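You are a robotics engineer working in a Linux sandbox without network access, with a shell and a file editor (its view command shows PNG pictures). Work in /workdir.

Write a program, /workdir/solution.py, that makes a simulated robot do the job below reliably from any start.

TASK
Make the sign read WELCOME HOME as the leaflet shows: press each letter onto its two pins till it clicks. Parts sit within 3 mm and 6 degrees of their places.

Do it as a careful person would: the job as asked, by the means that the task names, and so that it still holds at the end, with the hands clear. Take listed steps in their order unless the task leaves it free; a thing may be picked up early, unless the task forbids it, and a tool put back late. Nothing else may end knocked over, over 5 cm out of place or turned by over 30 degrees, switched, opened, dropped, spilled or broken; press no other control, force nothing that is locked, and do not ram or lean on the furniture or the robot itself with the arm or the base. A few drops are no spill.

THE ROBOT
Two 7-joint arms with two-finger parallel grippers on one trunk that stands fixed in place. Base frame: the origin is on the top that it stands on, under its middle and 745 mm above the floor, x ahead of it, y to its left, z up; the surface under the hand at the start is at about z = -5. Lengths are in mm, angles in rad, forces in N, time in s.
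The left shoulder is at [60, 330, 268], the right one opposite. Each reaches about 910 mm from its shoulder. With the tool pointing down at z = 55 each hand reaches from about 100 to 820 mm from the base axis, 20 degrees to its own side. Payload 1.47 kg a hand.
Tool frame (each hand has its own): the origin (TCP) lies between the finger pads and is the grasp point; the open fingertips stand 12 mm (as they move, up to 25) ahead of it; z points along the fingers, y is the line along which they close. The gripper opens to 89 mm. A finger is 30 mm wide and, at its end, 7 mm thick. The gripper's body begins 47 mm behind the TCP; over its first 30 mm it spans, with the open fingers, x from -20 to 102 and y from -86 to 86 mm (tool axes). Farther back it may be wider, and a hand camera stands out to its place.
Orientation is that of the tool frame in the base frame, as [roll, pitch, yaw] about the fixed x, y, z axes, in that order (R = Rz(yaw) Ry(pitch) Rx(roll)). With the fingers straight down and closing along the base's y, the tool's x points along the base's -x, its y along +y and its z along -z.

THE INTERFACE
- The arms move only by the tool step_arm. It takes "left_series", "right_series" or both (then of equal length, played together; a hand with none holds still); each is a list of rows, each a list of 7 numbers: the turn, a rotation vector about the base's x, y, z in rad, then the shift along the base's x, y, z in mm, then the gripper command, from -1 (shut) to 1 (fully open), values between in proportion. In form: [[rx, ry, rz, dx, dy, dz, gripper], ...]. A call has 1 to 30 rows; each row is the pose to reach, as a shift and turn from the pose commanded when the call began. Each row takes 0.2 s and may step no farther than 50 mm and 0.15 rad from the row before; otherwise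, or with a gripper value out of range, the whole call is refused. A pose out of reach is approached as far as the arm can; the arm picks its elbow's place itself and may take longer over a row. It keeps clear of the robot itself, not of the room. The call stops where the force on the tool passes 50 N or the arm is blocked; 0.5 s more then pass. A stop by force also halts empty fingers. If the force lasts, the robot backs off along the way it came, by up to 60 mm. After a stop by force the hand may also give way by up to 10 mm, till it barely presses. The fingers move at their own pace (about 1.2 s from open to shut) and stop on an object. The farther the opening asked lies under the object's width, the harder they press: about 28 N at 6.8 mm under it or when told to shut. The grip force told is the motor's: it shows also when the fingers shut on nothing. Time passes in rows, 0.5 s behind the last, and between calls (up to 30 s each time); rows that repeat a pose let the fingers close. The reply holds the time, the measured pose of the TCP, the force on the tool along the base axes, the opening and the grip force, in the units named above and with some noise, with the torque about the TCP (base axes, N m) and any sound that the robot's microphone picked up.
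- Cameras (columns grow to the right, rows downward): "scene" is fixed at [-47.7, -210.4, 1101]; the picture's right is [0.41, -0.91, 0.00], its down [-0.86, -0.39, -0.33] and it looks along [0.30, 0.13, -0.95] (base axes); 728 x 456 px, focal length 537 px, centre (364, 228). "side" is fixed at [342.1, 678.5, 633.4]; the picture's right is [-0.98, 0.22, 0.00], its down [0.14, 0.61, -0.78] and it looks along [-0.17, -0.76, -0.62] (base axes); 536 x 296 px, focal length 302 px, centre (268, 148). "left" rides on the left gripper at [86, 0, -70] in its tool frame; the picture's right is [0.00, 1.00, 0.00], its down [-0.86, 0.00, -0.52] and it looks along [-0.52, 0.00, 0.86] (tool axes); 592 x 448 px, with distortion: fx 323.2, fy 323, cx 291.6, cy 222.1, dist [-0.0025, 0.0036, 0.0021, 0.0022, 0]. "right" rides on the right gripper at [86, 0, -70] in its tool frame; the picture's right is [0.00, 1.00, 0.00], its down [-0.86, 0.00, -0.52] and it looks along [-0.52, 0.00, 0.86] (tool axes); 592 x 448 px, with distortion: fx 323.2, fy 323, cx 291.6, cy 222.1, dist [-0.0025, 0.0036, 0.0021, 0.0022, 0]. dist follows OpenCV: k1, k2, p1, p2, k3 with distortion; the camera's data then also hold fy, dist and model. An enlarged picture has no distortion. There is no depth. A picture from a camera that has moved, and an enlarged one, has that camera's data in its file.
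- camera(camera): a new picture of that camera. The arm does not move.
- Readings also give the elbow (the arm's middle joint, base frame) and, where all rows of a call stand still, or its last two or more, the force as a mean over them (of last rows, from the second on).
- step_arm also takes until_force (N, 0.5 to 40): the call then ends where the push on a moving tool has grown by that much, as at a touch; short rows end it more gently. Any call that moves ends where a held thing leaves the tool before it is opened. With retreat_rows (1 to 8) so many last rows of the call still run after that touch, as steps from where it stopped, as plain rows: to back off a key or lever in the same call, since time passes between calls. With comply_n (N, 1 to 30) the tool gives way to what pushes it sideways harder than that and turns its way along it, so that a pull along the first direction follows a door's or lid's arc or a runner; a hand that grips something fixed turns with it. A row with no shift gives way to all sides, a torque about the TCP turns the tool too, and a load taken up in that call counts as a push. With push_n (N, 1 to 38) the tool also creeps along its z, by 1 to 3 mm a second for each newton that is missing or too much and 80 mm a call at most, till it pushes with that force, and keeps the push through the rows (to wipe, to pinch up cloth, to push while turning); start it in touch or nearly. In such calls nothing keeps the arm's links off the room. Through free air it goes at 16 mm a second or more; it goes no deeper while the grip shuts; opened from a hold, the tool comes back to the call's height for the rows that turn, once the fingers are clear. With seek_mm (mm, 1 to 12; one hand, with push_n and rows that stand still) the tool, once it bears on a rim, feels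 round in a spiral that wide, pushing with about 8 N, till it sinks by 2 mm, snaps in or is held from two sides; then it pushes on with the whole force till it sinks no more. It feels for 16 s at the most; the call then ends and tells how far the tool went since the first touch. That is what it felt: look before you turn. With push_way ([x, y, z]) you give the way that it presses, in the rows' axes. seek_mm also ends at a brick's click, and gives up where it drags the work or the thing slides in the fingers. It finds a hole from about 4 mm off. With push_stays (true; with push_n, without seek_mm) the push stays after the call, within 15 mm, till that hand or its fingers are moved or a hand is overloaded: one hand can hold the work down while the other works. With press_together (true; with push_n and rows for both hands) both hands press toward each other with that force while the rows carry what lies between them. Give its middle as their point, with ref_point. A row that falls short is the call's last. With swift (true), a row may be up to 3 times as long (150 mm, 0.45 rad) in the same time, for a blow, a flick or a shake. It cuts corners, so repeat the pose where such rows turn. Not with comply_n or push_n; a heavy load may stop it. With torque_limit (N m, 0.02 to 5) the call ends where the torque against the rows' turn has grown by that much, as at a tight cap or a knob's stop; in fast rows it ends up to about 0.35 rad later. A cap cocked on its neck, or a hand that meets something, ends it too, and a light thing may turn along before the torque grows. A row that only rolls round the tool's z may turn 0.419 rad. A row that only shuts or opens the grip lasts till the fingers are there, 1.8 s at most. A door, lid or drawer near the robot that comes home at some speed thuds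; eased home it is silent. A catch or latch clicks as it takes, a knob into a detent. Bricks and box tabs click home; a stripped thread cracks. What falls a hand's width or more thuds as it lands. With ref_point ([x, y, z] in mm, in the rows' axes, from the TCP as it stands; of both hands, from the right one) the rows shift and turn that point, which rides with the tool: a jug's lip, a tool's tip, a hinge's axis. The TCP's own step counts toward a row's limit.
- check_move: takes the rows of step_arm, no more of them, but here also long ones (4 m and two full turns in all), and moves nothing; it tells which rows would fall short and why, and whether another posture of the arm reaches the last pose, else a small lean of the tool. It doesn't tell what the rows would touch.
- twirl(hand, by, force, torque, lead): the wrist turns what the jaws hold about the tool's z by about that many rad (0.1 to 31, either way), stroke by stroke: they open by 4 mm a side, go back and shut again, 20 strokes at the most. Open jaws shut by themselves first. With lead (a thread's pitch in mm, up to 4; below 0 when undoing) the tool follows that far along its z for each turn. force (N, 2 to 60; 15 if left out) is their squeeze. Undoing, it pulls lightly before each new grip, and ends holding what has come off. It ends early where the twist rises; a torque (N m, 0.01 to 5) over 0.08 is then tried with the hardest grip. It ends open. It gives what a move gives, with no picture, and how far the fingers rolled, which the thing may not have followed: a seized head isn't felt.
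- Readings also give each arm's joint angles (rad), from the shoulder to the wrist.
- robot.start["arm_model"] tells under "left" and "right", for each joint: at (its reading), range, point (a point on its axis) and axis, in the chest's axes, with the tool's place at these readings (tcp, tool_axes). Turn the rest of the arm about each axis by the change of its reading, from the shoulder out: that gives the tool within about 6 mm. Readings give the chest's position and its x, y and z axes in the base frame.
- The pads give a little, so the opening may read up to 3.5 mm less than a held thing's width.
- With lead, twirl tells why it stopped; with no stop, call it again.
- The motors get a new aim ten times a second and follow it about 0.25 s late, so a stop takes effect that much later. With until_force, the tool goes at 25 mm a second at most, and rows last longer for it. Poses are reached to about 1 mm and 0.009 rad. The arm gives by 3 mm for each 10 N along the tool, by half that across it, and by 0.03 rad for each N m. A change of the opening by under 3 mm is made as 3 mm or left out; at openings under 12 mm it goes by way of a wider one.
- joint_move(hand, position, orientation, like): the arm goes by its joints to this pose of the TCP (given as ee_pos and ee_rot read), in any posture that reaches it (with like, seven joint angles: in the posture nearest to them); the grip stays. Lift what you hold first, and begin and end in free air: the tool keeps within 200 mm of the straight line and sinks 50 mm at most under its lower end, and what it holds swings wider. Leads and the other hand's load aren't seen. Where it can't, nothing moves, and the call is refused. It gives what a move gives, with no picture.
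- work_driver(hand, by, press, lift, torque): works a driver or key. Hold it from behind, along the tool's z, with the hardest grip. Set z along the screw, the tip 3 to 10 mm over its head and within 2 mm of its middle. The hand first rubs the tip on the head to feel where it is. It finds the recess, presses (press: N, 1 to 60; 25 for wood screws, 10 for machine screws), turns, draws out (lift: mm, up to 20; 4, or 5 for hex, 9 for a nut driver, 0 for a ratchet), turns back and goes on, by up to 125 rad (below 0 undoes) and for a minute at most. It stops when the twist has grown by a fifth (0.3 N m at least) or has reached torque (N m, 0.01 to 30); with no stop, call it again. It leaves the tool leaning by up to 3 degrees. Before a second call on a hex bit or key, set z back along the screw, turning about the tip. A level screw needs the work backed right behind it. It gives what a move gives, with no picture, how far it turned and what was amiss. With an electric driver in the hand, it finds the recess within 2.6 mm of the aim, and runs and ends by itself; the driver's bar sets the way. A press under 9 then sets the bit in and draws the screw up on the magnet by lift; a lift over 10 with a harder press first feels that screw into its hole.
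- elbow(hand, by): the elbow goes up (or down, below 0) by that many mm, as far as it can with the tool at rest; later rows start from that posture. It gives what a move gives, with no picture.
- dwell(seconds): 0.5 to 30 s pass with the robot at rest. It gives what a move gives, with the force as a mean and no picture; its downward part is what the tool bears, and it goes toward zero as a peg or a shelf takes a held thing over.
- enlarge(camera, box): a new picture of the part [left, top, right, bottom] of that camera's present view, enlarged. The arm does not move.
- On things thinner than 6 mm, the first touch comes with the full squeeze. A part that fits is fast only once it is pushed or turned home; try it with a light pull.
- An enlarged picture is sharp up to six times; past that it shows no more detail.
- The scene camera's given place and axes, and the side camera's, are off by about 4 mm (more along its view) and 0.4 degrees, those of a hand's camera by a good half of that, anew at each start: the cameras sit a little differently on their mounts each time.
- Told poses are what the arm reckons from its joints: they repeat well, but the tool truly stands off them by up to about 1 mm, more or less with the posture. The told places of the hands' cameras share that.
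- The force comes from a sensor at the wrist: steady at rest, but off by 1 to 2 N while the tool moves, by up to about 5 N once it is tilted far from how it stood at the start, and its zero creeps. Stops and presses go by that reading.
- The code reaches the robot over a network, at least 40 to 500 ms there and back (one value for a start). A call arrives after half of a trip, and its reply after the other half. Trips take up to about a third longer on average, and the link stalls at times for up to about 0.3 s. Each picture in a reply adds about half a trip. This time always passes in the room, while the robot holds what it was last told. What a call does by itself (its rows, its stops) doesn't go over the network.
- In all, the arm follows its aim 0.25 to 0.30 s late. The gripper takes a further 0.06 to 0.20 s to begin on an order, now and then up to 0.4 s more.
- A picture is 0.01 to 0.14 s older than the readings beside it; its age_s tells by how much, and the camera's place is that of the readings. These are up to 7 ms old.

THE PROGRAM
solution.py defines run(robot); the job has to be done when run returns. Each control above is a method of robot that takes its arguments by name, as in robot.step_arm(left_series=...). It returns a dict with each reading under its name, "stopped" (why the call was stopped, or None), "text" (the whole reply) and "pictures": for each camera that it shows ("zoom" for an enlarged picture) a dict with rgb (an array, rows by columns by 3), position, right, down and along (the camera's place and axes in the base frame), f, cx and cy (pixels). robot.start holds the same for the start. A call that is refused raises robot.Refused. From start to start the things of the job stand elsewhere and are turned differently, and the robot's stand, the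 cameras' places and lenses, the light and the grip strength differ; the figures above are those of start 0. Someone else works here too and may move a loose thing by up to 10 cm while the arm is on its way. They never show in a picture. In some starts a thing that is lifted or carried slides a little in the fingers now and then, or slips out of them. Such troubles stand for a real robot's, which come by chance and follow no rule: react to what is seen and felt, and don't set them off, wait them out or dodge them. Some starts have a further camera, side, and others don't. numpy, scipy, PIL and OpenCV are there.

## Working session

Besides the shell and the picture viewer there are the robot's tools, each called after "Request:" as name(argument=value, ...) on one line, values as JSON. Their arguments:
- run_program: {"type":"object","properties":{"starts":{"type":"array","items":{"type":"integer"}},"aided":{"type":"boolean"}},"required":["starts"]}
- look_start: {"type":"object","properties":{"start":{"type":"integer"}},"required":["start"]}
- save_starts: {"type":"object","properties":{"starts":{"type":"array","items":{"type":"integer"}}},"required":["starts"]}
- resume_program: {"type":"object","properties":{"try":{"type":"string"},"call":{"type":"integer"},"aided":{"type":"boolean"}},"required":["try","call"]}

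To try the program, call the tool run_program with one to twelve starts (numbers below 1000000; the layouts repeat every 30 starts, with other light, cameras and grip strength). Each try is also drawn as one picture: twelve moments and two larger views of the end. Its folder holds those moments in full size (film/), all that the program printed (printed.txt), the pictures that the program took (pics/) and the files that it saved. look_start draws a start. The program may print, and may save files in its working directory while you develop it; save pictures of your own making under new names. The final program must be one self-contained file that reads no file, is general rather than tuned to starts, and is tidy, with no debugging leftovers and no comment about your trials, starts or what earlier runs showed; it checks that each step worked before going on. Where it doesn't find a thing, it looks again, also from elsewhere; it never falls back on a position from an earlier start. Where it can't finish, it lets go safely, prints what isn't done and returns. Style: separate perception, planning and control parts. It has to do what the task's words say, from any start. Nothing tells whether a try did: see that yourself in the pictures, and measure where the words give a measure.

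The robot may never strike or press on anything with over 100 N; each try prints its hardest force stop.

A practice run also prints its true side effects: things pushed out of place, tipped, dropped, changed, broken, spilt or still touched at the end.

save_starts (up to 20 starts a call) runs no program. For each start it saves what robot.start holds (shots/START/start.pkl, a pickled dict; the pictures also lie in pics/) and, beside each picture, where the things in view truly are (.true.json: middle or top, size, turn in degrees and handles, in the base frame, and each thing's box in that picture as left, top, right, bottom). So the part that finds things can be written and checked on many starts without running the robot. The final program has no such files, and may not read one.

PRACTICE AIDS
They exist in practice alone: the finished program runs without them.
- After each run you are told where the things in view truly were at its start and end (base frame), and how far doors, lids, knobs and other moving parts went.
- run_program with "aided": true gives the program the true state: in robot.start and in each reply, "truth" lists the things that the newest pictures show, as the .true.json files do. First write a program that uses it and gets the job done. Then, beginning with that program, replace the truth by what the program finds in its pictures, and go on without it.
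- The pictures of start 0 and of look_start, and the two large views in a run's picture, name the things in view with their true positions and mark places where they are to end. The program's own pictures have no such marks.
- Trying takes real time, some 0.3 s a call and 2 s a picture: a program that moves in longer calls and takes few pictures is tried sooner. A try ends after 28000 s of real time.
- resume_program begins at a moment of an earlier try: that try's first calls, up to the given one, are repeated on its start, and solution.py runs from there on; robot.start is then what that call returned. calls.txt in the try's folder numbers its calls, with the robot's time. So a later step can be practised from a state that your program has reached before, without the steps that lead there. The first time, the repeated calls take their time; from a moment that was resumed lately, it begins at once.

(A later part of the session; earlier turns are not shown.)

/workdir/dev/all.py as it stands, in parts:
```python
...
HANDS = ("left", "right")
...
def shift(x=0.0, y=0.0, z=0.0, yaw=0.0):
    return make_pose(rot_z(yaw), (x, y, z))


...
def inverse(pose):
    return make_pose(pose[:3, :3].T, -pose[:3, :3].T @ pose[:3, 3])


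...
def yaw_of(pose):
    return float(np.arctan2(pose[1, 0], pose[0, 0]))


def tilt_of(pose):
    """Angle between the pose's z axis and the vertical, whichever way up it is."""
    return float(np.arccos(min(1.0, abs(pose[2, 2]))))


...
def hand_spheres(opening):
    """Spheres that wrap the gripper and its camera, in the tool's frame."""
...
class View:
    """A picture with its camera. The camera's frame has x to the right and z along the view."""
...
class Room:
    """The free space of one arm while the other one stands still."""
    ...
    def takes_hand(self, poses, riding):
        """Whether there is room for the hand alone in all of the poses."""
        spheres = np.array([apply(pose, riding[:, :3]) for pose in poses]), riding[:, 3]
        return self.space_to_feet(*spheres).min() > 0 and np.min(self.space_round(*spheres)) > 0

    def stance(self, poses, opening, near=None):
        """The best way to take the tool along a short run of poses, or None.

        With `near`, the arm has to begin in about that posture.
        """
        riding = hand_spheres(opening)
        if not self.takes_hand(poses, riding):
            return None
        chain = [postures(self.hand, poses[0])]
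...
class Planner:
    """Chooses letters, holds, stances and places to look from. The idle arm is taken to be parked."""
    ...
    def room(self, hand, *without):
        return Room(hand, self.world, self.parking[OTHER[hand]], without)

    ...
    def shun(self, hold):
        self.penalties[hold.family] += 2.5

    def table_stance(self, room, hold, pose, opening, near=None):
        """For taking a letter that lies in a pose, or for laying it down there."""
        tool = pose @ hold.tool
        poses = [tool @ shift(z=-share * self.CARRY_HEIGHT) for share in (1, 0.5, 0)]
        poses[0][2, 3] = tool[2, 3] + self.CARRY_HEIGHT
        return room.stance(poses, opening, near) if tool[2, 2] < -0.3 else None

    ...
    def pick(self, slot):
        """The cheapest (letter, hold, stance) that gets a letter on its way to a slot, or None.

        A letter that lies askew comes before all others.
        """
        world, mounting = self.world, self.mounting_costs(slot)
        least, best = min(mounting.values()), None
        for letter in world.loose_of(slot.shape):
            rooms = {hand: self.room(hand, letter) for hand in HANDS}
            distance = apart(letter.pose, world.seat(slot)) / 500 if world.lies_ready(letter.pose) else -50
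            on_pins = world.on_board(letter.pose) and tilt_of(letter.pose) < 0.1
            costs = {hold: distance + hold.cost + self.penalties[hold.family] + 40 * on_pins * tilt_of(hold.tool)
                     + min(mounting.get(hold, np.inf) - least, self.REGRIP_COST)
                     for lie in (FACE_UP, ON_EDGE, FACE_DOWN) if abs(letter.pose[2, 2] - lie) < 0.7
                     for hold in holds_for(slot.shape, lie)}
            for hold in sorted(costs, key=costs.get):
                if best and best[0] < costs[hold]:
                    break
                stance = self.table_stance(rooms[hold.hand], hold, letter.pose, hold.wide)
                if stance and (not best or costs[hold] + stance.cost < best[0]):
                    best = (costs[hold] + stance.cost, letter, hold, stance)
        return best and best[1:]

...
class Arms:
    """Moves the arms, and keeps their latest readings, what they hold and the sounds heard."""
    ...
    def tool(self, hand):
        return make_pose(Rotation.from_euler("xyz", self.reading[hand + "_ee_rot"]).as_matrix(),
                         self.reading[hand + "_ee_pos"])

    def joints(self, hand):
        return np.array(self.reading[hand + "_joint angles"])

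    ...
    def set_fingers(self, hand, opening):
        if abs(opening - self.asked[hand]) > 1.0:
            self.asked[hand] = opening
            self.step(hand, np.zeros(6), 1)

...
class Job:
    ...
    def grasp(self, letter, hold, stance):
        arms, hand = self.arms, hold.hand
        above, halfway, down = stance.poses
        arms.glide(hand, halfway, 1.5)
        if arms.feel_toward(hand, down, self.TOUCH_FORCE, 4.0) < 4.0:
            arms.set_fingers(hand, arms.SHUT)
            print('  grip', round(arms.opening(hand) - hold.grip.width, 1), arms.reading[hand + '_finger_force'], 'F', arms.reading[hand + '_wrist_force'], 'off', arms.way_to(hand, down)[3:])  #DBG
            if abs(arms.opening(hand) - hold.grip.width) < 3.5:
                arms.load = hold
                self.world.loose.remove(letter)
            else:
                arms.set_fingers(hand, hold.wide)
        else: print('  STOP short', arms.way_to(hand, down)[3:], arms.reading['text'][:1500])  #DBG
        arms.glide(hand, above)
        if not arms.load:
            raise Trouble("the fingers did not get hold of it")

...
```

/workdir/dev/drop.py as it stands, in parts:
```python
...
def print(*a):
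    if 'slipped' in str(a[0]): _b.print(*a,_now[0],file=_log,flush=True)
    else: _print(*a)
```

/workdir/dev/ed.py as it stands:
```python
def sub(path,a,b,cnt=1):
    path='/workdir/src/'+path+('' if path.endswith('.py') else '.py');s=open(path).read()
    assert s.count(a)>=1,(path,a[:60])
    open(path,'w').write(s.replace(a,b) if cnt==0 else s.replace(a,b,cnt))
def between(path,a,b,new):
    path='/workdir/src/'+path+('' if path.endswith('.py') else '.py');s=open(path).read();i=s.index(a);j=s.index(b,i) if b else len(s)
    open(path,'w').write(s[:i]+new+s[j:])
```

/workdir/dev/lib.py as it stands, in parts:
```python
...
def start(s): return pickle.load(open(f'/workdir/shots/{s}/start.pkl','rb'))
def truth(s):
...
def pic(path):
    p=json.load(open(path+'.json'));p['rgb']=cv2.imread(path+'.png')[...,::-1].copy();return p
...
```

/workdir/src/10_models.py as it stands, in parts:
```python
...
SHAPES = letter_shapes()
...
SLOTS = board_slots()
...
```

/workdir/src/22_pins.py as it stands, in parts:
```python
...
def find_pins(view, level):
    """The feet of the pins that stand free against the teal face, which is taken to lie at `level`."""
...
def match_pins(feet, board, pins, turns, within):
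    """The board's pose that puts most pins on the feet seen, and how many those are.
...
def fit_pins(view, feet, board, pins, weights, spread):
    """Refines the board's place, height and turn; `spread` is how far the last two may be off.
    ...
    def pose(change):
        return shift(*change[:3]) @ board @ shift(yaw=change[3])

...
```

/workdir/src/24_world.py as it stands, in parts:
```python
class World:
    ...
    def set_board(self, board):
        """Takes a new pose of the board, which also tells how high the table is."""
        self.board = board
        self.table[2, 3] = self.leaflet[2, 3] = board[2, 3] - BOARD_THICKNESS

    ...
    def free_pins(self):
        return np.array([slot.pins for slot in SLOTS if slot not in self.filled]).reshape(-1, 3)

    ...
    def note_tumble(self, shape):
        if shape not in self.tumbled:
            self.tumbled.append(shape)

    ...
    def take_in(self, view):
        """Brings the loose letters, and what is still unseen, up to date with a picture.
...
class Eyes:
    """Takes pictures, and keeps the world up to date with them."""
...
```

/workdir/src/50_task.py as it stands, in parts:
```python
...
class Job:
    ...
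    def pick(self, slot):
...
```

View /workdir/dev/m.png

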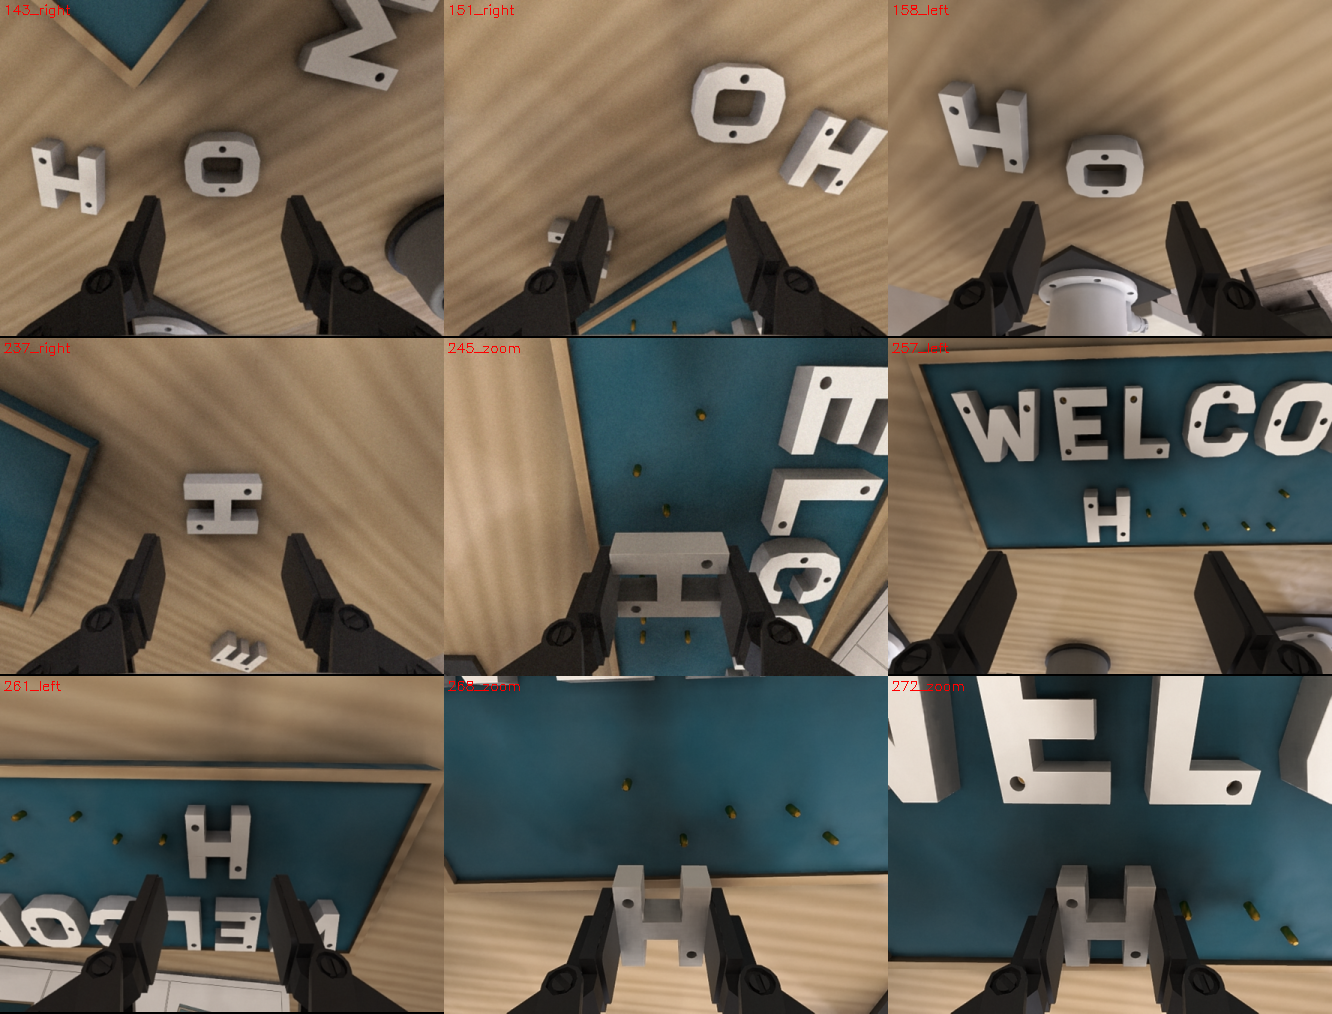

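```bash
cd /workdir && grep -n "^LETTER_THICK\|^PIN_\|^BORDER\|^BOARD\|LETTER_THICKNESS =\|PIN_HEIGHT.* =" src/10_models.py; sed -n 1,74p src/30_plan.py | grep -v '#DBG' | head -5; grep -n "class Hold" -A130 src/30_plan.py | grep -v '#DBG' | cut -d- -f2- | sed -n 1,135p
python3 - <<'EOF'
import cv2,numpy as np,glob
for f in sorted(glob.glob('runs/030_start455/film/*.png')):
    im=cv2.imread(f).astype(int); b,g,r=im[...,0],im[...,1],im[...,2]
    m=((b>r+12)&(g>r+8)).astype(np.uint8)
    n,l,st,c=cv2.connectedComponentsWithStats(m)
    k=1+st[1:,4].argmax(); ys,xs=np.nonzero(l==k)
    print(f[-12:],im.shape,xs.min(),xs.max(),ys.min(),ys.max())
EOF
```

```text
5:LETTER_THICKNESS = 16.0
162:BOARD_HALF = (220.0, 92.0)
163:BOARD_THICKNESS = 16.0
164:BORDER_WIDTH, BORDER_HEIGHT = 8.0, 3.0
165:PIN_HEIGHT = 10.0
166:PIN_HULL = np.concatenate([at_height(circle(r), z) for r, z in ((2.2, 0), (2.2, 7.2), (1.45, PIN_HEIGHT))])
# ======================================================================================
# Planning
# ======================================================================================

HEADINGS = np.arange(8) * np.pi / 4
306:class Hold:
    """A way to hold a letter: `tool` is the tool's pose in the letter's frame.

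    On a spot of the table, the letter is let go in the pose `release`, and comes to lie in the pose `rest`.
    """
    shape: Shape
    hand: str
    grip: Grip
    tool: np.ndarray
    cost: float
    play: float
    release: np.ndarray
    rest: np.ndarray

    def family(self):
        """The same for holds that differ only a little."""
        return self.shape, self.hand, self.grip, *np.round(self.tool[:3, 0] * 0.8)

    @property
    def wide(self):
        """The opening with which the fingers come down round the letter."""
        return self.grip.width + self.play + 12 * self.grip.in_notch

    @property
    def loose(self):
        """The opening with which they let go of it."""
        return self.grip.width + 7

    def touchdown(self):
        """The pose `release`, raised as far as the hand needs if the letter has slid in it."""
        spheres = hand_spheres(self.loose)
        heights = apply(self.release @ self.tool, spheres[:, :3])[:, 2] - spheres[:, 3]
        margins = np.where(spheres[:, 3] < 10, Room.FINGER_MARGIN, Room.LINK_MARGIN)
        return shift(z=max(0.0, (margins - heights).max() + 0.3)) @ self.release


def leaning_tool(tips, lean, opening):
    """The tool's pose with the fingertips at a place, leaning toward its camera's side."""
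    return tips @ turn((0, lean, 0)) @ shift(z=finger_reach(opening)) @ FINGERS_DOWN


def edge_down_tool(place, lean):
    """The tool's pose with the lowest part of its shut fingertips at a place."""
    return leaning_tool(place, lean, 0.0) @ shift(x=-15 * np.sign(lean))


def gripping_tool(grip, lie, yaw, lean, offset, depth):
    """The tool's pose on a letter that lies flat, with the fingertips so far down its sides."""
    tips = shift(grip.x, grip.y, 0, grip.yaw + yaw) @ (FLIPS[1] if lie == FACE_DOWN else shift())
    return leaning_tool(tips @ shift(offset, 0, 15 * abs(np.sin(lean)) - depth), lean, grip.width)


def level_holds(shape, lie):
    """Holds that keep a letter flat: each grip either way round, more or less aslant, deep or shallow."""
    slants = [(0.0, 0.0, 0.0)] + [(side * lean, side * offset, cost) for side in (1, -1) for lean, offset, cost
                                  in ((0.2, -2.4, 1.5), (0.4, -4.0, 3.0), (0.5, 4.0, 4.5))]
    bites = ((13.0, 14.0, 0.0), (10.5, 14.0, 0.7), (13.0, 7.0, 1.2), (10.5, 7.0, 1.9), (7.0, 7.0, 3.0))
    rest, delay = (FLAT, 0.0) if lie == FACE_UP else (FLAT @ FLIPS[1], 6.0)
    for hand, grip, yaw, (lean, offset, slant_cost), (depth, play, bite_cost) in itertools.product(
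            HANDS, shape.grips, (0, np.pi), slants, bites):
        if not lean or depth > 10 and not grip.in_notch:
            tool = gripping_tool(grip, lie, yaw, lean, offset, depth)
            yield Hold(shape, hand, grip, tool, delay + grip.cost + slant_cost + bite_cost, play, rest, rest)


def raising_holds(shape):
    """Holds so far aslant that a letter which lies face down can be stood on a side."""
    slants = ((-0.95, 8.7, 0.0), (0.55, -6.8, 1.0))
    grips = [grip for grip in shape.grips if grip.firm and not grip.in_notch]
    for (lean, offset, cost), grip, yaw in itertools.product(slants, grips, (0, np.pi)):
        tool = gripping_tool(grip, FACE_DOWN, yaw, lean, offset, 13.0)
        tips = at_height(rectangle(15, grip.width / 2 + 10), finger_reach(grip.width))
        stand = min(shape.stands, key=lambda stand: (stand @ tool)[2, 2])
        if abs((stand @ tool)[2, 1]) < 0.25 and apply(stand @ tool, tips)[:, 2].min() > 3.5:
            yield from (Hold(shape, hand, grip, tool, cost + grip.cost, 14.0, stand, stand) for hand in HANDS)


def tipping_holds(shape):
    """Holds by the faces of a standing letter, to lean it over till it sinks onto its back."""
    for lean, play, stand, yaw in itertools.product((0.0, 0.5, -0.5), (24.0, 11.0), shape.stands, (0, np.pi)):
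        rim = apply(stand, shape.rims(1.0)[0])
        height = max(19.0, rim[np.abs(rim[:, 0]) < 11, 2].max() - 13.0) + 12 * abs(np.sin(lean))
        tool = inverse(stand) @ leaning_tool(shift(z=height, yaw=yaw), lean, LETTER_THICKNESS)
        release, rest = (shift(y=-22) @ turn((-angle, 0, 0)) @ shift(y=-LETTER_THICKNESS / 2) @ stand
                         for angle in (0.85, np.pi / 2))
        cost = 6 * abs(lean) + 2 * (play < 20)
        yield from (Hold(shape, hand, BY_THE_FACES, tool, cost, play, release, rest) for hand in HANDS)


@functools.cache
def holds_for(shape, lie):
    if lie == ON_EDGE:
        holds = tipping_holds(shape)
    else:
        holds = itertools.chain(level_holds(shape, lie), raising_holds(shape) if lie == FACE_DOWN else ())
    return sorted(holds, key=lambda hold: hold.cost)


@functools.cache
def pressing_tools(shape, lean):
    """For each heading, the tool's pose with shut fingertips on a letter, and how far round its middle they bear."""
    sole, tools = at_height(grid(np.arange(-13, 14) * (not lean), np.arange(-5, 6))), []

    def margin(tips):
        points = apply(tips, sole)
        return (points[shape.covers(points), :2] @ circle(1.0).T).max(0, initial=-99).min()

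    for yaw in HEADINGS:
        spots = shape.holes * 0.85 if lean else grid(*[np.arange(-8, 9)] * 2)
        tips = max((shift(*spot, 0, yaw) for spot in spots), key=lambda tips: margin(tips) - 0.1 * apart(tips, FLAT))
        tools.append((edge_down_tool(tips, lean), margin(tips)))
    return tools


class Planner:
    """Chooses letters, holds, stances and places to look from. The idle arm is taken to be parked."""

    CARRY_HEIGHT, ENTRY_HEIGHT = 52.0, 23.0
    REGRIP_COST = 4.0

    def __init__(self, world, joints):
        self.world = world
        self.penalties, self.lookouts = collections.Counter(), []
        self.parking = {hand: self.parking_posture(Room(hand, world, joints[OTHER[hand]])) for hand in HANDS}

    def room(self, hand, *without):
        return Room(hand, self.world, self.parking[OTHER[hand]], without)

    @staticmethod
lm/00_0s.png (400, 640, 3) 221 421 134 237
m/01_37s.png (400, 640, 3) 222 420 134 225
m/02_64s.png (400, 640, 3) 222 392 148 220
/03_106s.png (400, 640, 3) 222 421 144 237
/04_132s.png (400, 640, 3) 221 421 134 237
/05_189s.png (400, 640, 3) 222 421 134 237
/06_235s.png (400, 640, 3) 222 421 135 236
/07_327s.png (400, 640, 3) 222 421 149 237
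/08_406s.png (400, 640, 3) 222 414 134 236
/09_559s.png (400, 640, 3) 219 418 140 239
/10_655s.png (400, 640, 3) 219 348 139 228
/11_762s.png (400, 640, 3) 219 419 140 239
```

```bash
cd /workdir && sed -n 1,40p dev/lib.py; cat runs/030_start455/pics/257_left.json; grep -n "class View" -A22 src/20_view.py; grep -n "def view_of" -A14 src/24_world.py; sed -n 176,214p runs/030_start455/calls.txt | tr '\n' ';'
```

```text
import pickle,glob,json,time,sys,os
exec(compile(''.join(open(f).read() for f in sorted(glob.glob('/workdir/src/*.py'))),'/workdir/dev/all.py','exec'))
open('/workdir/dev/all.py','w').write(''.join(open(f).read() for f in sorted(glob.glob('/workdir/src/*.py'))))
np.set_printoptions(precision=2,suppress=True,linewidth=200)
def start(s): return pickle.load(open(f'/workdir/shots/{s}/start.pkl','rb'))
def truth(s):
    th={}
    for f in glob.glob(f'/workdir/shots/{s}/pics/*.true.json'):
        for t in json.load(open(f))['things']: th[(t['name'],tuple(t['centre']))]=t
    o={'letters':[]}
    for t in th.values():
        x,y,_=t['centre'];z=t['foot_top_z'][0];a=np.radians(t['yaw'])
        if 'letter' in t['name']: o['letters'].append((t['name'][7].upper(),shift(x,y,z+16,a)))
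        elif 'board' in t['name']: o['board']=shift(x,y,z+16,a)
        else: o['leaflet']=shift(x,y,z,a)
    return o
def mont(ims,nc,path='/workdir/dev/m.png',sc=1):
    H=max(i.shape[0] for i in ims);W=max(i.shape[1] for i in ims);nr=(len(ims)+nc-1)//nc
    o=np.zeros((nr*H,nc*W,3),np.uint8)
    for k,i in enumerate(ims): o[k//nc*H:k//nc*H+i.shape[0],k%nc*W:k%nc*W+i.shape[1]]=i if i.ndim==3 else i[...,None]
    cv2.imwrite(path,cv2.resize(o,None,fx=sc,fy=sc,interpolation=cv2.INTER_AREA))
def bgr(v): return np.ascontiguousarray(v.rgb[...,::-1].astype(np.uint8))
def poly(im,v,P,c=(0,0,255)): cv2.polylines(im,[np.round(v.project(P)*16).astype(np.int32)],True,c,1,cv2.LINE_AA,4)
def toolp(d,h): return make_pose(Rotation.from_euler('xyz',d[h+'_ee_rot']).as_matrix(),d[h+'_ee_pos'])
def err(a,b,m=360): return np.r_[a[:2,3]-b[:2,3],(np.degrees(yaw_of(a)-yaw_of(b))+m/2)%m-m/2]
def views(d):
    S=robot_spheres(d)
    return {c:View(p,S,mount_correction(p,toolp(d,c),88.9)[0] if c in HANDS else None) for c,p in d['pictures'].items()}
def draw(im,v,sh,F,c=(0,0,255)):
    poly(im,v,apply(F,at_height(sh.outline)),c)
    for h in sh.holes: poly(im,v,apply(F,at_height(circle(2.5)+h)),c)
def pic(path):
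    p=json.load(open(path+'.json'));p['rgb']=cv2.imread(path+'.png')[...,::-1].copy();return p
def states(run):
    o=[]
    with open(f'/workdir/runs/{run}/states.pkl','rb') as f:
        try:
            while True: o.append(pickle.load(f))
        except EOFError: pass
    return o
{"position": [438.4, -39.6, 207.4], "right": [0.0235, -0.9997, -0.0004], "down": [-0.8544, -0.0202, 0.5192], "along": [-0.519, -0.0118, -0.8547], "f": 323.2, "cx": 291.6, "cy": 222.1, "fy": 323.0, "dist": [-0.0025, 0.0036, 0.0021, 0.0022, 0], "model": "radial", "age_s": 0.111}10:class View:
11-    """A picture with its camera. The camera's frame has x to the right and z along the view."""
12-
13-    def __init__(self, picture, spheres=(), correction=None):
14-        self.rgb = np.asarray(picture["rgb"], np.float32)
15-        axes = np.column_stack([picture["right"], picture["down"], picture["along"]])
16-        self.pose = make_pose(Rotation.from_matrix(axes).as_matrix(), picture["position"])
17-        if correction is not None:
18-            self.pose = self.pose @ correction
19-        self.eye = self.pose[:3, 3]
20-        self.focal = float(picture["f"])
21-        self.centre = np.array([picture["cx"], picture["cy"]], float) - 0.5
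22-        self.size = np.array(self.rgb.shape[1::-1])
23-        if "dist" in picture:
24-            lens, plain = (np.array([[self.focal, 0, self.centre[0]], [0, fy, self.centre[1]], [0, 0, 1]])
25-                           for fy in (picture["fy"], self.focal))
26-            self.rgb = cv2.undistort(self.rgb, lens, np.array(picture["dist"], float), None, plain)
27-        self.light = cv2.GaussianBlur(self.rgb, (0, 0), 0.7).min(2)
28-        self.colour = np.sqrt(cv2.GaussianBlur(self.rgb, (0, 0), 0.7)) @ OPPONENTS
29-        self.robot_nearness = np.zeros(self.rgb.shape[:2], np.float32)
30-        for sphere in sorted(spheres, key=lambda sphere: -np.linalg.norm(sphere[:3] - self.eye)):
31-            ray, distance = sphere[:3] - self.eye, np.linalg.norm(sphere[:3] - self.eye)
32-            if ray @ self.pose[:3, 2] > sphere[3] + 15:
164:    def view_of(self, camera, picture):
165-        return View(picture, robot_spheres(self.arms.reading), self.corrections.get(camera))
166-
167-    def picture(self, camera):
168-        return self.arms.listen(self.robot.camera(camera=camera))["pictures"][camera]
169-
170-    def view(self, camera):
171-        view = self.view_of(camera, self.picture(camera))
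172-        view.mask_leaflet(self.world.leaflet, 1.02)
173-        return view
174-
175-    def look(self, camera):
176-        return self.world.take_in(self.view(camera))
177-
178-    def close_up(self, hand):
176 393.1 s step_arm;177 395.4 s step_arm;178 397.7 s step_arm;179 399.4 s step_arm;180 402.5 s joint_move;181 403.9 s dwell;182 404.2 s enlarge;183 406.4 s step_arm;184 409.5 s step_arm;185 410.8 s dwell;186 411.1 s enlarge;187 413.6 s step_arm;188 415.1 s step_arm;189 417.0 s step_arm;190 422.5 s joint_move;191 423.8 s step_arm;192 429.5 s step_arm;193 431.0 s step_arm;194 438.8 s joint_move;195 440.9 s step_arm;196 441.3 s camera;197 443.0 s step_arm;198 445.3 s step_arm;199 447.5 s step_arm;200 449.2 s step_arm;201 453.2 s joint_move;202 454.6 s dwell;203 454.9 s enlarge;204 457.3 s step_arm;205 459.7 s step_arm;206 460.6 s step_arm;207 462.0 s dwell;208 463.2 s step_arm;209 466.5 s joint_move;210 469.4 s joint_move;211 472.6 s joint_move;212 474.9 s joint_move;213 478.0 s step_arm;214 478.4 s camera;
```

```bash
cd /workdir/dev && cat > t47.py <<'EOF'
from lib import *
B=shift(370,-126,15.5,np.radians(-89))
pins=np.concatenate([s.pins for s in SLOTS[7:]])
for n in ['221_zoom','245_zoom','257_left','261_left','268_zoom','293_zoom','351_zoom']:
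    v=View(pic('/workdir/runs/030_start455/pics/'+n))
    feet=find_pins(v,B[2,3])
    if len(feet)<2: print(n,len(feet)); continue
    b,c=match_pins(feet,B,pins,np.radians(np.arange(-4,4.1,0.5)),25)
    b,m=fit_pins(v,feet,b,pins,np.ones(len(pins)),(0.5,0.1))
    print(n,len(feet),c,b[:3,3],round(np.degrees(yaw_of(b)),1))
EOF
python3 t47.py
```

```text
221_zoom 2 0 [ 370.  -126.    15.5] -89.0
245_zoom 5 3 [ 370.85 -128.23    6.2 ] -88.6
257_left 6 6 [ 358.36 -124.62   12.7 ] -87.2
261_left 4 4 [ 362.22 -124.7    11.88] -87.4
268_zoom 5 5 [ 356.52 -122.08   11.83] -87.2
293_zoom 5 5 [ 354.76 -124.54    6.09] -87.1
351_zoom 2 2 [ 356.88 -123.47   15.02] -87.4
```

```bash
cd /workdir && cat src/40_control.py
```

```text
# ======================================================================================
# Control
# ======================================================================================

class Arms:
    """Moves the arms, and keeps their latest readings, what they hold and the sounds heard."""

    SHUT = 0.0

    def __init__(self, robot):
        self.robot, self.reading = robot, robot.start
        self.asked = {hand: self.opening(hand) for hand in HANDS}
        self.load = None
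        self.sounds = ""

    def tool(self, hand):
        return make_pose(Rotation.from_euler("xyz", self.reading[hand + "_ee_rot"]).as_matrix(),
                         self.reading[hand + "_ee_pos"])

    def joints(self, hand):
        return np.array(self.reading[hand + "_joint angles"])

    def opening(self, hand):
        return float(self.reading[hand + "_grip_width"])

    def load_pose(self):
        return self.tool(self.load.hand) @ inverse(self.load.tool)

    def load_is_lost(self):
        return self.load is not None and self.opening(self.load.hand) < self.load.grip.width - 8

    def clicked(self):
        return "snap" in self.sounds or "click" in self.sounds

    def listen(self, reply):
        self.sounds += str(reply.get("heard", ""))
        if reply.get('heard'): print('  heard', reply['heard'], reply['time_s'])  #DBG
        return reply

    def call(self, control, **arguments):
        """Runs one of the robot's controls; tells why it stopped early, if it did."""
        try:
            self.reading = self.listen(control(**arguments))
        except self.robot.Refused as refusal:
            raise Refusal(f"the robot refused a move: {refusal}") from None
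        if self.reading['stopped'] and 'as much as' not in self.reading['stopped'] and 'sank and bears' not in self.reading['stopped']: print('  STOP', self.reading['time_s'], self.reading['stopped'][:150])  #DBG
        if self.load_is_lost():
            raise Trouble("it slipped out of the fingers")
        return self.reading["stopped"]

    def rest(self):
        self.call(self.robot.dwell, seconds=0.5)

    def follow(self, hand, changes, **options):
        """Runs rows of turns and shifts, all from where the tool stands now."""
        command = min(1.0, 2 * self.asked[hand] / FULL_OPENING - 1)
        rows = [[*map(float, change), command] for change in changes]
        return self.call(self.robot.step_arm, **{hand + "_series": rows}, **options)

    def step(self, hand, change, count, **options):
        """Turns and shifts the tool by `change` in so many even rows."""
        return self.follow(hand, np.outer(np.arange(1, count + 1) / count, change), **options)

    def set_fingers(self, hand, opening):
        if abs(opening - self.asked[hand]) > 1.0:
            self.asked[hand] = opening
            self.step(hand, np.zeros(6), 1)

    def way_to(self, hand, pose):
        now = self.tool(hand)
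        return np.r_[turn_between(now, pose), pose[:3, 3] - now[:3, 3]]

    def head_for(self, hand, pose, stride, **options):
        way = self.way_to(hand, pose)
        count = np.ceil(max(np.linalg.norm(way[:3]) / 0.1, np.linalg.norm(way[3:]) / stride, 1))
        return self.step(hand, way, int(min(count, 30)), **options)

    def expect_free(self, stopped):
        """Checks the outcome of a move that was to touch nothing."""
        if stopped and "left the tool" in stopped:
            self.rest()
        elif stopped:
            raise Trouble(stopped)

    def glide(self, hand, pose, within=3.0):
        """Takes the tool straight to a pose nearby, through free air."""
        for _ in range(4):
            if np.linalg.norm(self.way_to(hand, pose) * (30, 30, 90, 1, 1, 0.3)) < within:
                return
            self.expect_free(self.head_for(hand, pose, 15.0))
        if np.linalg.norm(self.way_to(hand, pose)[3:]) > 3.0:
            raise Trouble("the arm falls short of a pose")

    def feel_toward(self, hand, pose, force, stride=2.5):
        """Moves slowly toward a pose till the push grows by `force`; tells how far short of it the tool is."""
        self.head_for(hand, pose, stride, until_force=force)
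        return float(np.linalg.norm(self.way_to(hand, pose)[3:]))

    def wiggle(self, hand):
        """Bears down lightly and rubs the load to and fro in a small star."""
        star = [(0, 0, 0.01 * np.sin(1.6 * k), 2.1 * np.cos(2.62 * k), 2.1 * np.sin(2.62 * k), 0) for k in range(6)]
        self.follow(hand, [*np.repeat(star, 2, 0), np.zeros(6)], push_n=3.5, push_way=[0, 0, -1])

    def drag(self, hand, way):
        """Bears down lightly and draws along what lies under the fingertips."""
        self.step(hand, np.r_[0, 0, 0, way], 5, push_n=4.0, push_way=[0, 0, -1])

    def seek(self, hand):
        """Bears down lightly and feels round in a spiral till the load sinks in."""
        self.step(hand, np.zeros(6), 2, push_n=5.0, seek_mm=2.5, push_way=[0, 0, -1])

    def go_by_joints(self, hand, joints):
        pose = tool_poses(hand, joints[None])[0]
        q0 = self.joints(hand)  #DBG
        angles = Rotation.from_matrix(pose[:3, :3]).as_euler("xyz")
        self.expect_free(self.call(self.robot.joint_move, hand=hand, position=pose[:3, 3].tolist(),
                                   orientation=angles.tolist(), like=joints.tolist()))
        print('   jm', hand, pose[:3, 3].round(), joints, 'off', unlikeness(self.joints(hand), joints).max().round(), 'dq', np.abs(q0 - joints).max().round(2), 't', self.reading['time_s'])  #DBG
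```

```bash
cd /workdir && cat dev/extra.py; cat dev/resume.txt; cat dev/lg.sh
```

```text
import pickle as _pk, os as _os, builtins as _b, time as _t
np.set_printoptions(precision=2,suppress=True,linewidth=200)
_now=[0]
_log=open('log.txt','w');_t0=_t.time()
def print(*a):
    if str(a[0]).startswith('Trouble'): a=(a[0][13:].replace('letter ','',1).replace(' of WELCOME','w').replace(' of HOME','h'),_now[0])
    _b.print(*a,file=_log,flush=True)
    s=' '.join(map(str,a))
    if not s.startswith((' ','SLOT','board','locate')) or any(k in s for k in ('NO CLICK','hand on','arm on')): _b.print(s[:130])
def _dump(job):
    w,a=job.world,job.arms;l=a.load
    st=dict(t=a.reading['time_s'],w={k:getattr(w,k) for k in ('table','leaflet','board')},unseen=np.packbits(w.unseen),
        loose=[(x.shape.name,x.pose,x.support,x.detail) for x in w.loose],filled=[SLOTS.index(s) for s in w.filled],clicked=[SLOTS.index(s) for s in job.clicked],
        asked=dict(a.asked),load=l and (l.shape.name,l.hand,(l.shape.grips+[BY_THE_FACES]).index(l.grip),l.tool,l.cost,l.play,l.release,l.rest),tumbled=[s.name for s in w.tumbled],q={h:a.joints(h) for h in HANDS},sounds=a.sounds)
    with open('states.pkl','ab') as f: _pk.dump(st,f)
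def _restore(job,folder,t):
    with open(folder+'/states.pkl','rb') as f:
        try:
            while True:
                s=_pk.load(f)
                if s['t']<=t+.01: st=s
        except EOFError: pass
    w,a=job.world,job.arms
    for k,v in st['w'].items(): setattr(w,k,v)
    w.unseen=np.unpackbits(st['unseen'])[:len(w.cells)]>0
    w.loose=[Letter(SHAPES[n],*r) for n,*r in st['loose']];w.filled=[SLOTS[i] for i in st['filled']];job.clicked={SLOTS[i] for i in st['clicked']}
    a.asked=st['asked'];l=st['load'];a.sounds=st['sounds']
    a.load=l and Hold(SHAPES[l[0]],l[1],(SHAPES[l[0]].grips+[BY_THE_FACES])[l[2]],*(l[3:]+(FLAT,FLAT))[:5]);w.tumbled=[SHAPES[n] for n in st.get('tumbled','')]
    return st
_init,_call=Job.__init__,Arms.call
def _init2(self,robot): _init(self,robot);self.arms.job=self
def _call2(self,*a,**k):
    _dump(self.job)
    try: return _call(self,*a,**k)
    finally: _now[0]=self.reading['time_s']
Job.__init__,Arms.call=_init2,_call2
def resumed(robot,name):
    robot.start=_pk.load(open(f'/workdir/runs/{name}/start.pkl','rb'));_pk.dump(robot.start,open('start.pkl','wb'))
    r=robot.dwell(seconds=.5)
    job=Job(robot);job.arms.reading=r
    _restore(job,f'/workdir/runs/{name}',r['time_s']-.5);return job
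_run=run
def run(robot):
    if robot.start.get('time_s',1)==0:
        _pk.dump(robot.start,open('start.pkl','wb'));_run(robot)
    else:
        job=resumed(robot,open('/workdir/dev/resume.txt').read().strip());job.work();job.put_away()
    print('real',round(_t.time()-_t0),'cpu',round(_t.process_time()))
025_start123
#!/bin/bash
# lg.sh run from_pattern lines
grep -v "   jm\|^left_\|^right_\|^chest\|joints allow" /workdir/runs/$1/log.txt | sed -n "/$2/,\$p" | cut -c1-${4:-170} | head -${3:-50}
```

```bash
cd /workdir && cp solution.py dev/final_run030.py && cp -r src dev/src_run030 && cat > solution.py <<'EOF'
def run(robot):
    s = robot.start
    print(s.get("stopped"), {k: s[k] for k in s if k in ("time_s", "heard", "right_ee_pos", "right_grip_width", "right_wrist_force")})
    r = robot.camera(camera="right")
    for t in r.get("truth", []):
        if "board" in str(t) or " h " in str(t): print(str(t)[:200])
EOF
```

```text
(no output)
```

Request:
resume_program(try="030_start455", call=205, aided=true)

```text
start 455: the program ran to its end; ended at 460 s after 1 calls; force stops 0; side effects: wl h7 is still touched; picture: runs/031_start455/film.png
truly, at the start (base frame, mm): sign board middle [370.0, -126.0, 8.0], turned -89.0 degrees; wooden w letter middle [334.0, -486.0, 3.0], turned -30.0 degrees; wooden e letter middle [448.0, 158.0, 3.0], turned 67.0 degrees; wooden l letter middle [462.0, -414.0, 3.0], turned -60.0 degrees; wooden c letter middle [341.0, 384.0, 3.0], turned 130.0 degrees; wooden o letter middle [213.0, -399.0, 3.0], turned 71.0 degrees; wooden m letter middle [209.0, -16.0, 3.0], turned -56.0 degrees; wooden e letter middle [260.0, -625.0, 3.0], turned 170.0 degrees; wooden h letter middle [267.0, 181.0,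 3.0], turned -147.0 degrees; wooden o letter middle [199.0, 94.0, 3.0], turned -44.0 degrees; wooden m letter middle [133.0, -464.0, 3.0], turned -82.0 degrees; wooden e letter middle [416.0, 300.0, 3.0], turned -178.0 degrees; sign leaflet middle [603.0, -163.0, 127.0], turned -95.0 degrees
truly, at the end (base frame, mm): sign board middle [360.0, -125.0, 8.0], turned -87.0 degrees; wooden w letter middle [395.0, 37.0, 19.0], turned -87.0 degrees; wooden e letter middle [397.0, -22.0, 19.0], turned -88.0 degrees; wooden l letter middle [400.0, -70.0, 19.0], turned -87.0 degrees; wooden c letter middle [402.0, -122.0, 19.0], turned -87.0 degrees; wooden o letter middle [213.0, -399.0, 3.0], turned 71.0 degrees; wooden m letter middle [407.0, -239.0, 19.0], turned -87.0 degrees; wooden e letter middle [410.0, -295.0, 19.0], turned -87.0 degrees; wooden h letter middle [314.0, -43.0, 19.0], turned 93.0 degrees; wooden o letter middle [405.0, -179.0, 19.0], turned -87.0 degrees; wooden m letter middle [133.0, -464.0, 3.0], turned -82.0 degrees; wooden e letter middle [416.0, 300.0, 3.0], turned -178.0 degrees; sign leaflet middle [603.0, -163.0, 127.0], turned -95.0 degrees
stopped in row 8 (right hand): the force on the tool changed by as much as was asked; the commanded pose now lies on the row's line, as far along as the tool got {'time_s': 459.7, 'right_ee_pos': [331.4, -41.9, 52.2], 'right_wrist_force': [8.9, -1.1, 5.1], 'right_grip_width': 34.0}
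{'name': 'sign board', 'centre': [362.0, -125.0, 8.0], 'size': [440.0, 184.0, 26.0], 'yaw': -88.0, 'tilt': 0, 'foot_top_z': [-5.0, 21.0]}
{'name': 'wooden h letter', 'centre': [316.0, -43.0, 21.0], 'size': [40.0, 50.0, 16.0], 'yaw': 93.0, 'tilt': 5, 'foot_top_z': [11.0, 32.0]}
```

Request:
resume_program(try="030_start455", call=207, aided=true)

```text
start 455: the program ran to its end; ended at 463 s after 1 calls; force stops 0; side effects: wl h7 is still touched; picture: runs/032_start455/film.png
truly, at the start (base frame, mm): sign board middle [370.0, -126.0, 8.0], turned -89.0 degrees; wooden w letter middle [334.0, -486.0, 3.0], turned -30.0 degrees; wooden e letter middle [448.0, 158.0, 3.0], turned 67.0 degrees; wooden l letter middle [462.0, -414.0, 3.0], turned -60.0 degrees; wooden c letter middle [341.0, 384.0, 3.0], turned 130.0 degrees; wooden o letter middle [213.0, -399.0, 3.0], turned 71.0 degrees; wooden m letter middle [209.0, -16.0, 3.0], turned -56.0 degrees; wooden e letter middle [260.0, -625.0, 3.0], turned 170.0 degrees; wooden h letter middle [267.0, 181.0, 3.0], turned -147.0 degrees; wooden o letter middle [199.0, 94.0, 3.0], turned -44.0 degrees; wooden m letter middle [133.0, -464.0, 3.0], turned -82.0 degrees; wooden e letter middle [416.0, 300.0, 3.0], turned -178.0 degrees; sign leaflet middle [603.0, -163.0, 127.0], turned -95.0 degrees
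truly, at the end (base frame, mm): sign board middle [370.0, -126.0, 8.0], turned -89.0 degrees; wooden w letter middle [408.0, 36.0, 19.0], turned -89.0 degrees; wooden e letter middle [410.0, -24.0, 19.0], turned -89.0 degrees; wooden l letter middle [411.0, -72.0, 19.0], turned -89.0 degrees; wooden c letter middle [412.0, -124.0, 19.0], turned -89.0 degrees; wooden o letter middle [213.0, -399.0, 3.0], turned 71.0 degrees; wooden m letter middle [415.0, -241.0, 19.0], turned -89.0 degrees; wooden e letter middle [416.0, -297.0, 19.0], turned -88.0 degrees; wooden h letter middle [326.0, -42.0, 46.0], turned 91.0 degrees; wooden o letter middle [413.0, -181.0, 19.0], turned -89.0 degrees; wooden m letter middle [133.0, -464.0, 3.0], turned -82.0 degrees; wooden e letter middle [416.0, 300.0, 3.0], turned -178.0 degrees; sign leaflet middle [603.0, -163.0, 127.0], turned -95.0 degrees
None {'time_s': 462.8, 'right_ee_pos': [325.8, -43.4, 62.5], 'right_wrist_force': [0.4, -0.2, 0.2], 'right_grip_width': 50.0}
{'name': 'sign board', 'centre': [370.0, -126.0, 8.0], 'size': [440.0, 184.0, 26.0], 'yaw': -89.0, 'tilt': 0, 'foot_top_z': [-5.0, 21.0]}
{'name': 'wooden h letter', 'centre': [326.0, -42.0, 46.0], 'size': [40.0, 50.0, 16.0], 'yaw': 91.0, 'tilt': 0, 'foot_top_z': [38.0, 55.0]}
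```

```bash
cd /workdir && cp dev/final_run030.py solution.py && ls -d runs/03*
```

```text
runs/030_start300
runs/030_start331
runs/030_start362
runs/030_start393
runs/030_start424
runs/030_start455
runs/030_start486
runs/030_start517
runs/030_start548
runs/030_start579
runs/030_start610
runs/030_start641
runs/031_start455
runs/032_start455
```

```bash
cd /workdir/dev && cat > e81.py <<'EOF'
from ed import *
sub('30_plan','''    @property
    def loose(self):''','''    @property
    def tight(self):
        """The opening to ask for while holding: it gives the full squeeze, and empty fingers do not sweep far."""
        return self.grip.width - 13 if self.grip.width > 25 else 0.0

    @property
    def loose(self):''')
sub('30_plan','"""The opening with which they let go of it."""','"""The opening with which the fingers let go of the letter."""')
sub('30_plan','''    def stance(self, poses, opening, near=None):''','''    def hinders_closing(self, hold, pose):
        """Whether the fingers would meet something else while they close on a letter in this pose."""
        openings = np.arange(hold.grip.width + 3, hold.wide, 6)
        return not all(self.takes_hand([pose @ hold.tool], hand_spheres(opening)) for opening in openings)

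    def stance(self, poses, opening, near=None):''')
sub('30_plan','''        least, best = min(mounting.values()), None
''','''        least, best, plan = min(mounting.values()), np.inf, None
''')
sub('30_plan','''                if best and best[0] < costs[hold]:
                    break
                stance = self.table_stance(rooms[hold.hand], hold, letter.pose, hold.wide)
                if stance and (not best or costs[hold] + stance.cost < best[0]):
                    best = (costs[hold] + stance.cost, letter, hold, stance)
        return best and best[1:]''','''                if best < costs[hold]:
                    break
                cost = costs[hold] + 8 * rooms[hold.hand].hinders_closing(hold, letter.pose)
                stance = cost < best and self.table_stance(rooms[hold.hand], hold, letter.pose, hold.wide)
                if stance and cost + stance.cost < best:
                    best, plan = cost + stance.cost, (letter, hold, stance)
        return plan''')
sub('50_task','''            arms.set_fingers(hand, arms.SHUT)
            if abs''','''            arms.set_fingers(hand, hold.tight)
            if abs''')
EOF
python3 e81.py; grep -n "asked" ../src/*.py; sed -n 1,38p ../src/24_world.py; sed -n 132,163p ../src/24_world.py; cat t46.py | head -30
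```

```text
../src/20_view.py:35:        self.leaflet, self.sheet, self.masked = np.zeros_like(self.robot), np.eye(4), self.robot
../src/20_view.py:49:        self.sheet, self.masked = leaflet @ SHEET, self.robot | self.leaflet
../src/20_view.py:59:        """A weighted sum of the channels' logarithms; NaN where the picture is masked."""
../src/20_view.py:61:        return np.where(self.masked > 0, np.nan, tone)
../src/23_letters.py:118:    beside = sample(view.pale & ~view.masked, around)
../src/23_letters.py:125:    mask, sliver = view.pale & ~view.masked, np.ones((2 * round(1.5 * scale) + 1,) * 2, np.uint8)
../src/40_control.py:12:        self.asked = {hand: self.opening(hand) for hand in HANDS}
../src/40_control.py:56:        command = min(1.0, 2 * self.asked[hand] / FULL_OPENING - 1)
../src/40_control.py:65:        if abs(opening - self.asked[hand]) > 1.0:
../src/40_control.py:66:            self.asked[hand] = opening
../src/50_task.py:208:        if arms.asked[hold.hand] > hold.wide:
class World:
    """What is known of the things on the table."""

    def __init__(self, table, leaflet, board):
        self.table, self.leaflet, self.board = table, leaflet, board
        self.loose = []
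        self.filled = []
        self.tumbled = []
        self.refused = {hand: [] for hand in HANDS}
        self.cells = apply(table, at_height(grid(*[np.arange(30 - h, h - 20, 30) for h in TABLE_HALF])))
        self.cells += (0, 0, LETTER_THICKNESS)
        self.cells = self.cells[(distance_to(self.leaflet_body(), self.cells) > 20)
                                & (spatial.distance.cdist(self.cells, FEET).min(1) > 80)]
        self.unseen = np.ones(len(self.cells), bool)

    def set_board(self, board):
        """Takes a new pose of the board, which also tells how high the table is."""
        self.board = board
        self.table[2, 3] = self.leaflet[2, 3] = board[2, 3] - BOARD_THICKNESS

    def seat(self, slot):
        return self.board @ slot.pose

    def loose_of(self, shape):
        return [letter for letter in self.loose if letter.shape is shape]

    def free_pins(self):
        return np.array([slot.pins for slot in SLOTS if slot not in self.filled]).reshape(-1, 3)

    def leaflet_body(self):
        half_x, half_y = LEAFLET_HALF
        return solid(self.leaflet, [(1, 0, 0, half_x), (-1, 0, 0, half_x), (0, 1, 0, half_y),
                                    (0, 0, 1, LEAFLET_CORNERS[:, 2].max() + 2),
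                                    (*SHEET[:3, 2], SHEET[:3, 2] @ SHEET[:3, 3])])

    def walls(self):
        return [solid(self.table, [(-x, -y, 0, -np.abs((x, y)) @ TABLE_HALF - gap)])
                for (x, y), gap in WALL_GAPS.items()]
        return any(np.linalg.norm(middle_of(letter.pose) - middle_of(pose)) < 11 for pose in poses)


def in_plain_view(view, spots, radius):
    rays = view.eye - spots
    steep = rays[:, 2] > 0.6 * np.linalg.norm(rays, axis=1)
    return steep & view.shows(spots[:, None] + at_height(np.r_[circle(radius), circle(radius / 2)])).all(1)


class Eyes:
    """Takes pictures, and keeps the world up to date with them."""

    AIMING_BOX = [20, 0, 572, 418]

    def __init__(self, robot, arms):
        self.robot, self.arms = robot, arms
        pictures = robot.start["pictures"]
        self.corrections = {hand: mount_correction(pictures[hand], arms.tool(hand), arms.opening(hand))[0]
                            for hand in HANDS}
        views = {camera: self.view_of(camera, picture) for camera, picture in pictures.items()}
        self.hand_views = [self.view_of(hand, pictures[hand]) for hand in HANDS]
        leaflet, leaflet_score = find_leaflet(views.values(), TABLE_LEVEL)
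        for view in views.values():
            view.mask_leaflet(leaflet, 1.04)
        table, _ = find_table(views.values(), leaflet)
        board, board_score = find_board(views.values(), table)
        if min(leaflet_score, board_score) < 0.15:
            raise Trouble("the cameras show no board or no leaflet")
        self.world = World(table, leaflet, board)
        for camera in ("scene",) + HANDS:
            self.world.take_in(views[camera])

from lib import *
run,t0,k='029_start234',98.1,0
S=states(run);past=[s for s in S if s['t']<t0];st=past[-1];w=world_of(st);p=Planner(w,S[0]['q']);l=st['load'];h=l[1]
H=Hold(SHAPES[l[0]],l[1],(SHAPES[l[0]].grips+[BY_THE_FACES])[l[2]],*l[3:]);s=p.board_stance(p.room(h),H,SLOTS[k])
riding=np.r_[hand_spheres(50),H.shape.spheres(inverse(H.tool))];room=Room(h,w,st['q'][OTHER[h]])
trail=[x['q'][h] for x in past if x['t']<89][::-1][:24]
for tr in (trail,trail,trail,(),()):
    t=time.time();r=Router(room,riding,st['q'][h],s.joints,True,0,tr).route();print(len(tr),r and (len(r),tool_poses(h,np.array(r))[:,2,3].max().round()),f'{time.time()-t:.1f}s')Traceback (most recent call last):
  File "/workdir/dev/e81.py", line 32, in <module>
    sub('50_task','''            arms.set_fingers(hand, arms.SHUT)
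    ~~~^^^^^^^^^^^^^^^^^^^^^^^^^^^^^^^^^^^^^^^^^^^^^^^^^^^^^^^^^^^
                if abs''','''            arms.set_fingers(hand, hold.tight)
                ^^^^^^^^^^^^^^^^^^^^^^^^^^^^^^^^^^^^^^^^^^^^^^^^^^^^^^^^^^^
                if abs''')
                ^^^^^^^^^^
  File "/workdir/dev/ed.py", line 3, in sub
    assert s.count(a)>=1,(path,a[:60])
           ^^^^^^^^^^^^^
AssertionError: ('/workdir/src/50_task.py', '            arms.set_fingers(hand, arms.SHUT)\n            if')
```

```bash
cd /workdir/dev && grep -n -A3 "            arms.set_fingers(hand, arms.SHUT)" ../src/50_task.py && python3 -c "
from ed import *
sub('50_task','            arms.set_fingers(hand, arms.SHUT)\n','            arms.set_fingers(hand, hold.tight)\n')" && grep -n "hold.tight" ../src/*.py && cat > t48.py <<'EOF'
from lib import *
s=start(10);T=truth(10)
class R: start=s
arms=Arms(R);eyes=Eyes(R,arms);w=eyes.world
B=shift(328.5,56,17,np.radians(-84));w.set_board(B);w.filled=SLOTS[:2];w.loose=[]
v=View(pic('/workdir/runs/030_start610/pics/088_right'))
feet=find_pins(v,17);b,c=match_pins(feet,B,w.free_pins(),[0.0],10);w.set_board(fit_pins(v,feet,b,w.free_pins(),np.ones(18),(.7,.01))[0])
w.note_tumble(SHAPES['L']);w.take_in(v)
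print([(l.shape.name,(inverse(w.board)@l.pose)[:3,3],tilt_of(l.pose)) for l in w.loose])
for on in (0,1):
    p=Planner(w,{h:arms.joints(h) for h in HANDS})
    keep=Room.hinders_closing
    if not on: Room.hinders_closing=lambda *a:False
    for k in range(5):
        t=time.time();l,h,st=p.pick(SLOTS[2]);print(on,h.hand,h.grip.width,h.play,h.cost,h.tool[:3,3],round(tilt_of(h.tool),2),'hindered',keep(p.room(h.hand,l),h,l.pose),f'{time.time()-t:.1f}s');p.shun(h)
    Room.hinders_closing=keep
EOF
python3 t48.py
```

```text
235:            arms.set_fingers(hand, arms.SHUT)
236-            print('  grip', round(arms.opening(hand) - hold.grip.width, 1), arms.reading[hand + '_finger_force'], 'F', arms.reading[hand + '_wrist_force'], 'off', arms.way_to(hand, down)[3:])  #DBG
237-            if abs(arms.opening(hand) - hold.grip.width) < 3.5:
238-                arms.load = hold
../src/50_task.py:235:            arms.set_fingers(hand, hold.tight)
  askew L [371. 100.  17.] z1.00 s1.00 L [458. 145.  39.] z-0.81 s0.61
[('L', array([-40.18,  49.36,  16.36]), 0.01845231639087107)]
0 right 49.4 14.0 0.0 [-5.    0.   10.01] 0.0 hindered True 0.5s
0 right 49.4 14.0 0.0 [-5.    0.   10.01] 0.0 hindered True 0.5s
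0 left 49.4 14.0 0.0 [-5.    0.   10.01] 0.0 hindered True 0.7s
0 left 49.4 14.0 0.0 [-5.    0.   10.01] 0.0 hindered True 0.6s
0 right 49.4 14.0 0.0 [-5.    0.   10.01] 0.0 hindered True 0.6s
1 left 50.67593117052709 14.0 3.7 [-11.05   0.    12.32] 0.0 hindered False 0.5s
1 left 59.631535281258685 14.0 3.7 [ 0.    0.   10.71] 0.0 hindered False 0.5s
1 right 50.67593117052709 14.0 3.7 [-11.05   0.    12.32] 0.0 hindered False 0.5s
1 right 59.631535281258685 14.0 3.7 [ 0.    0.   10.71] 0.0 hindered False 0.5s
1 right 59.631535281258685 14.0 3.7 [ 0.    0.   10.71] 0.0 hindered False 0.5s
```

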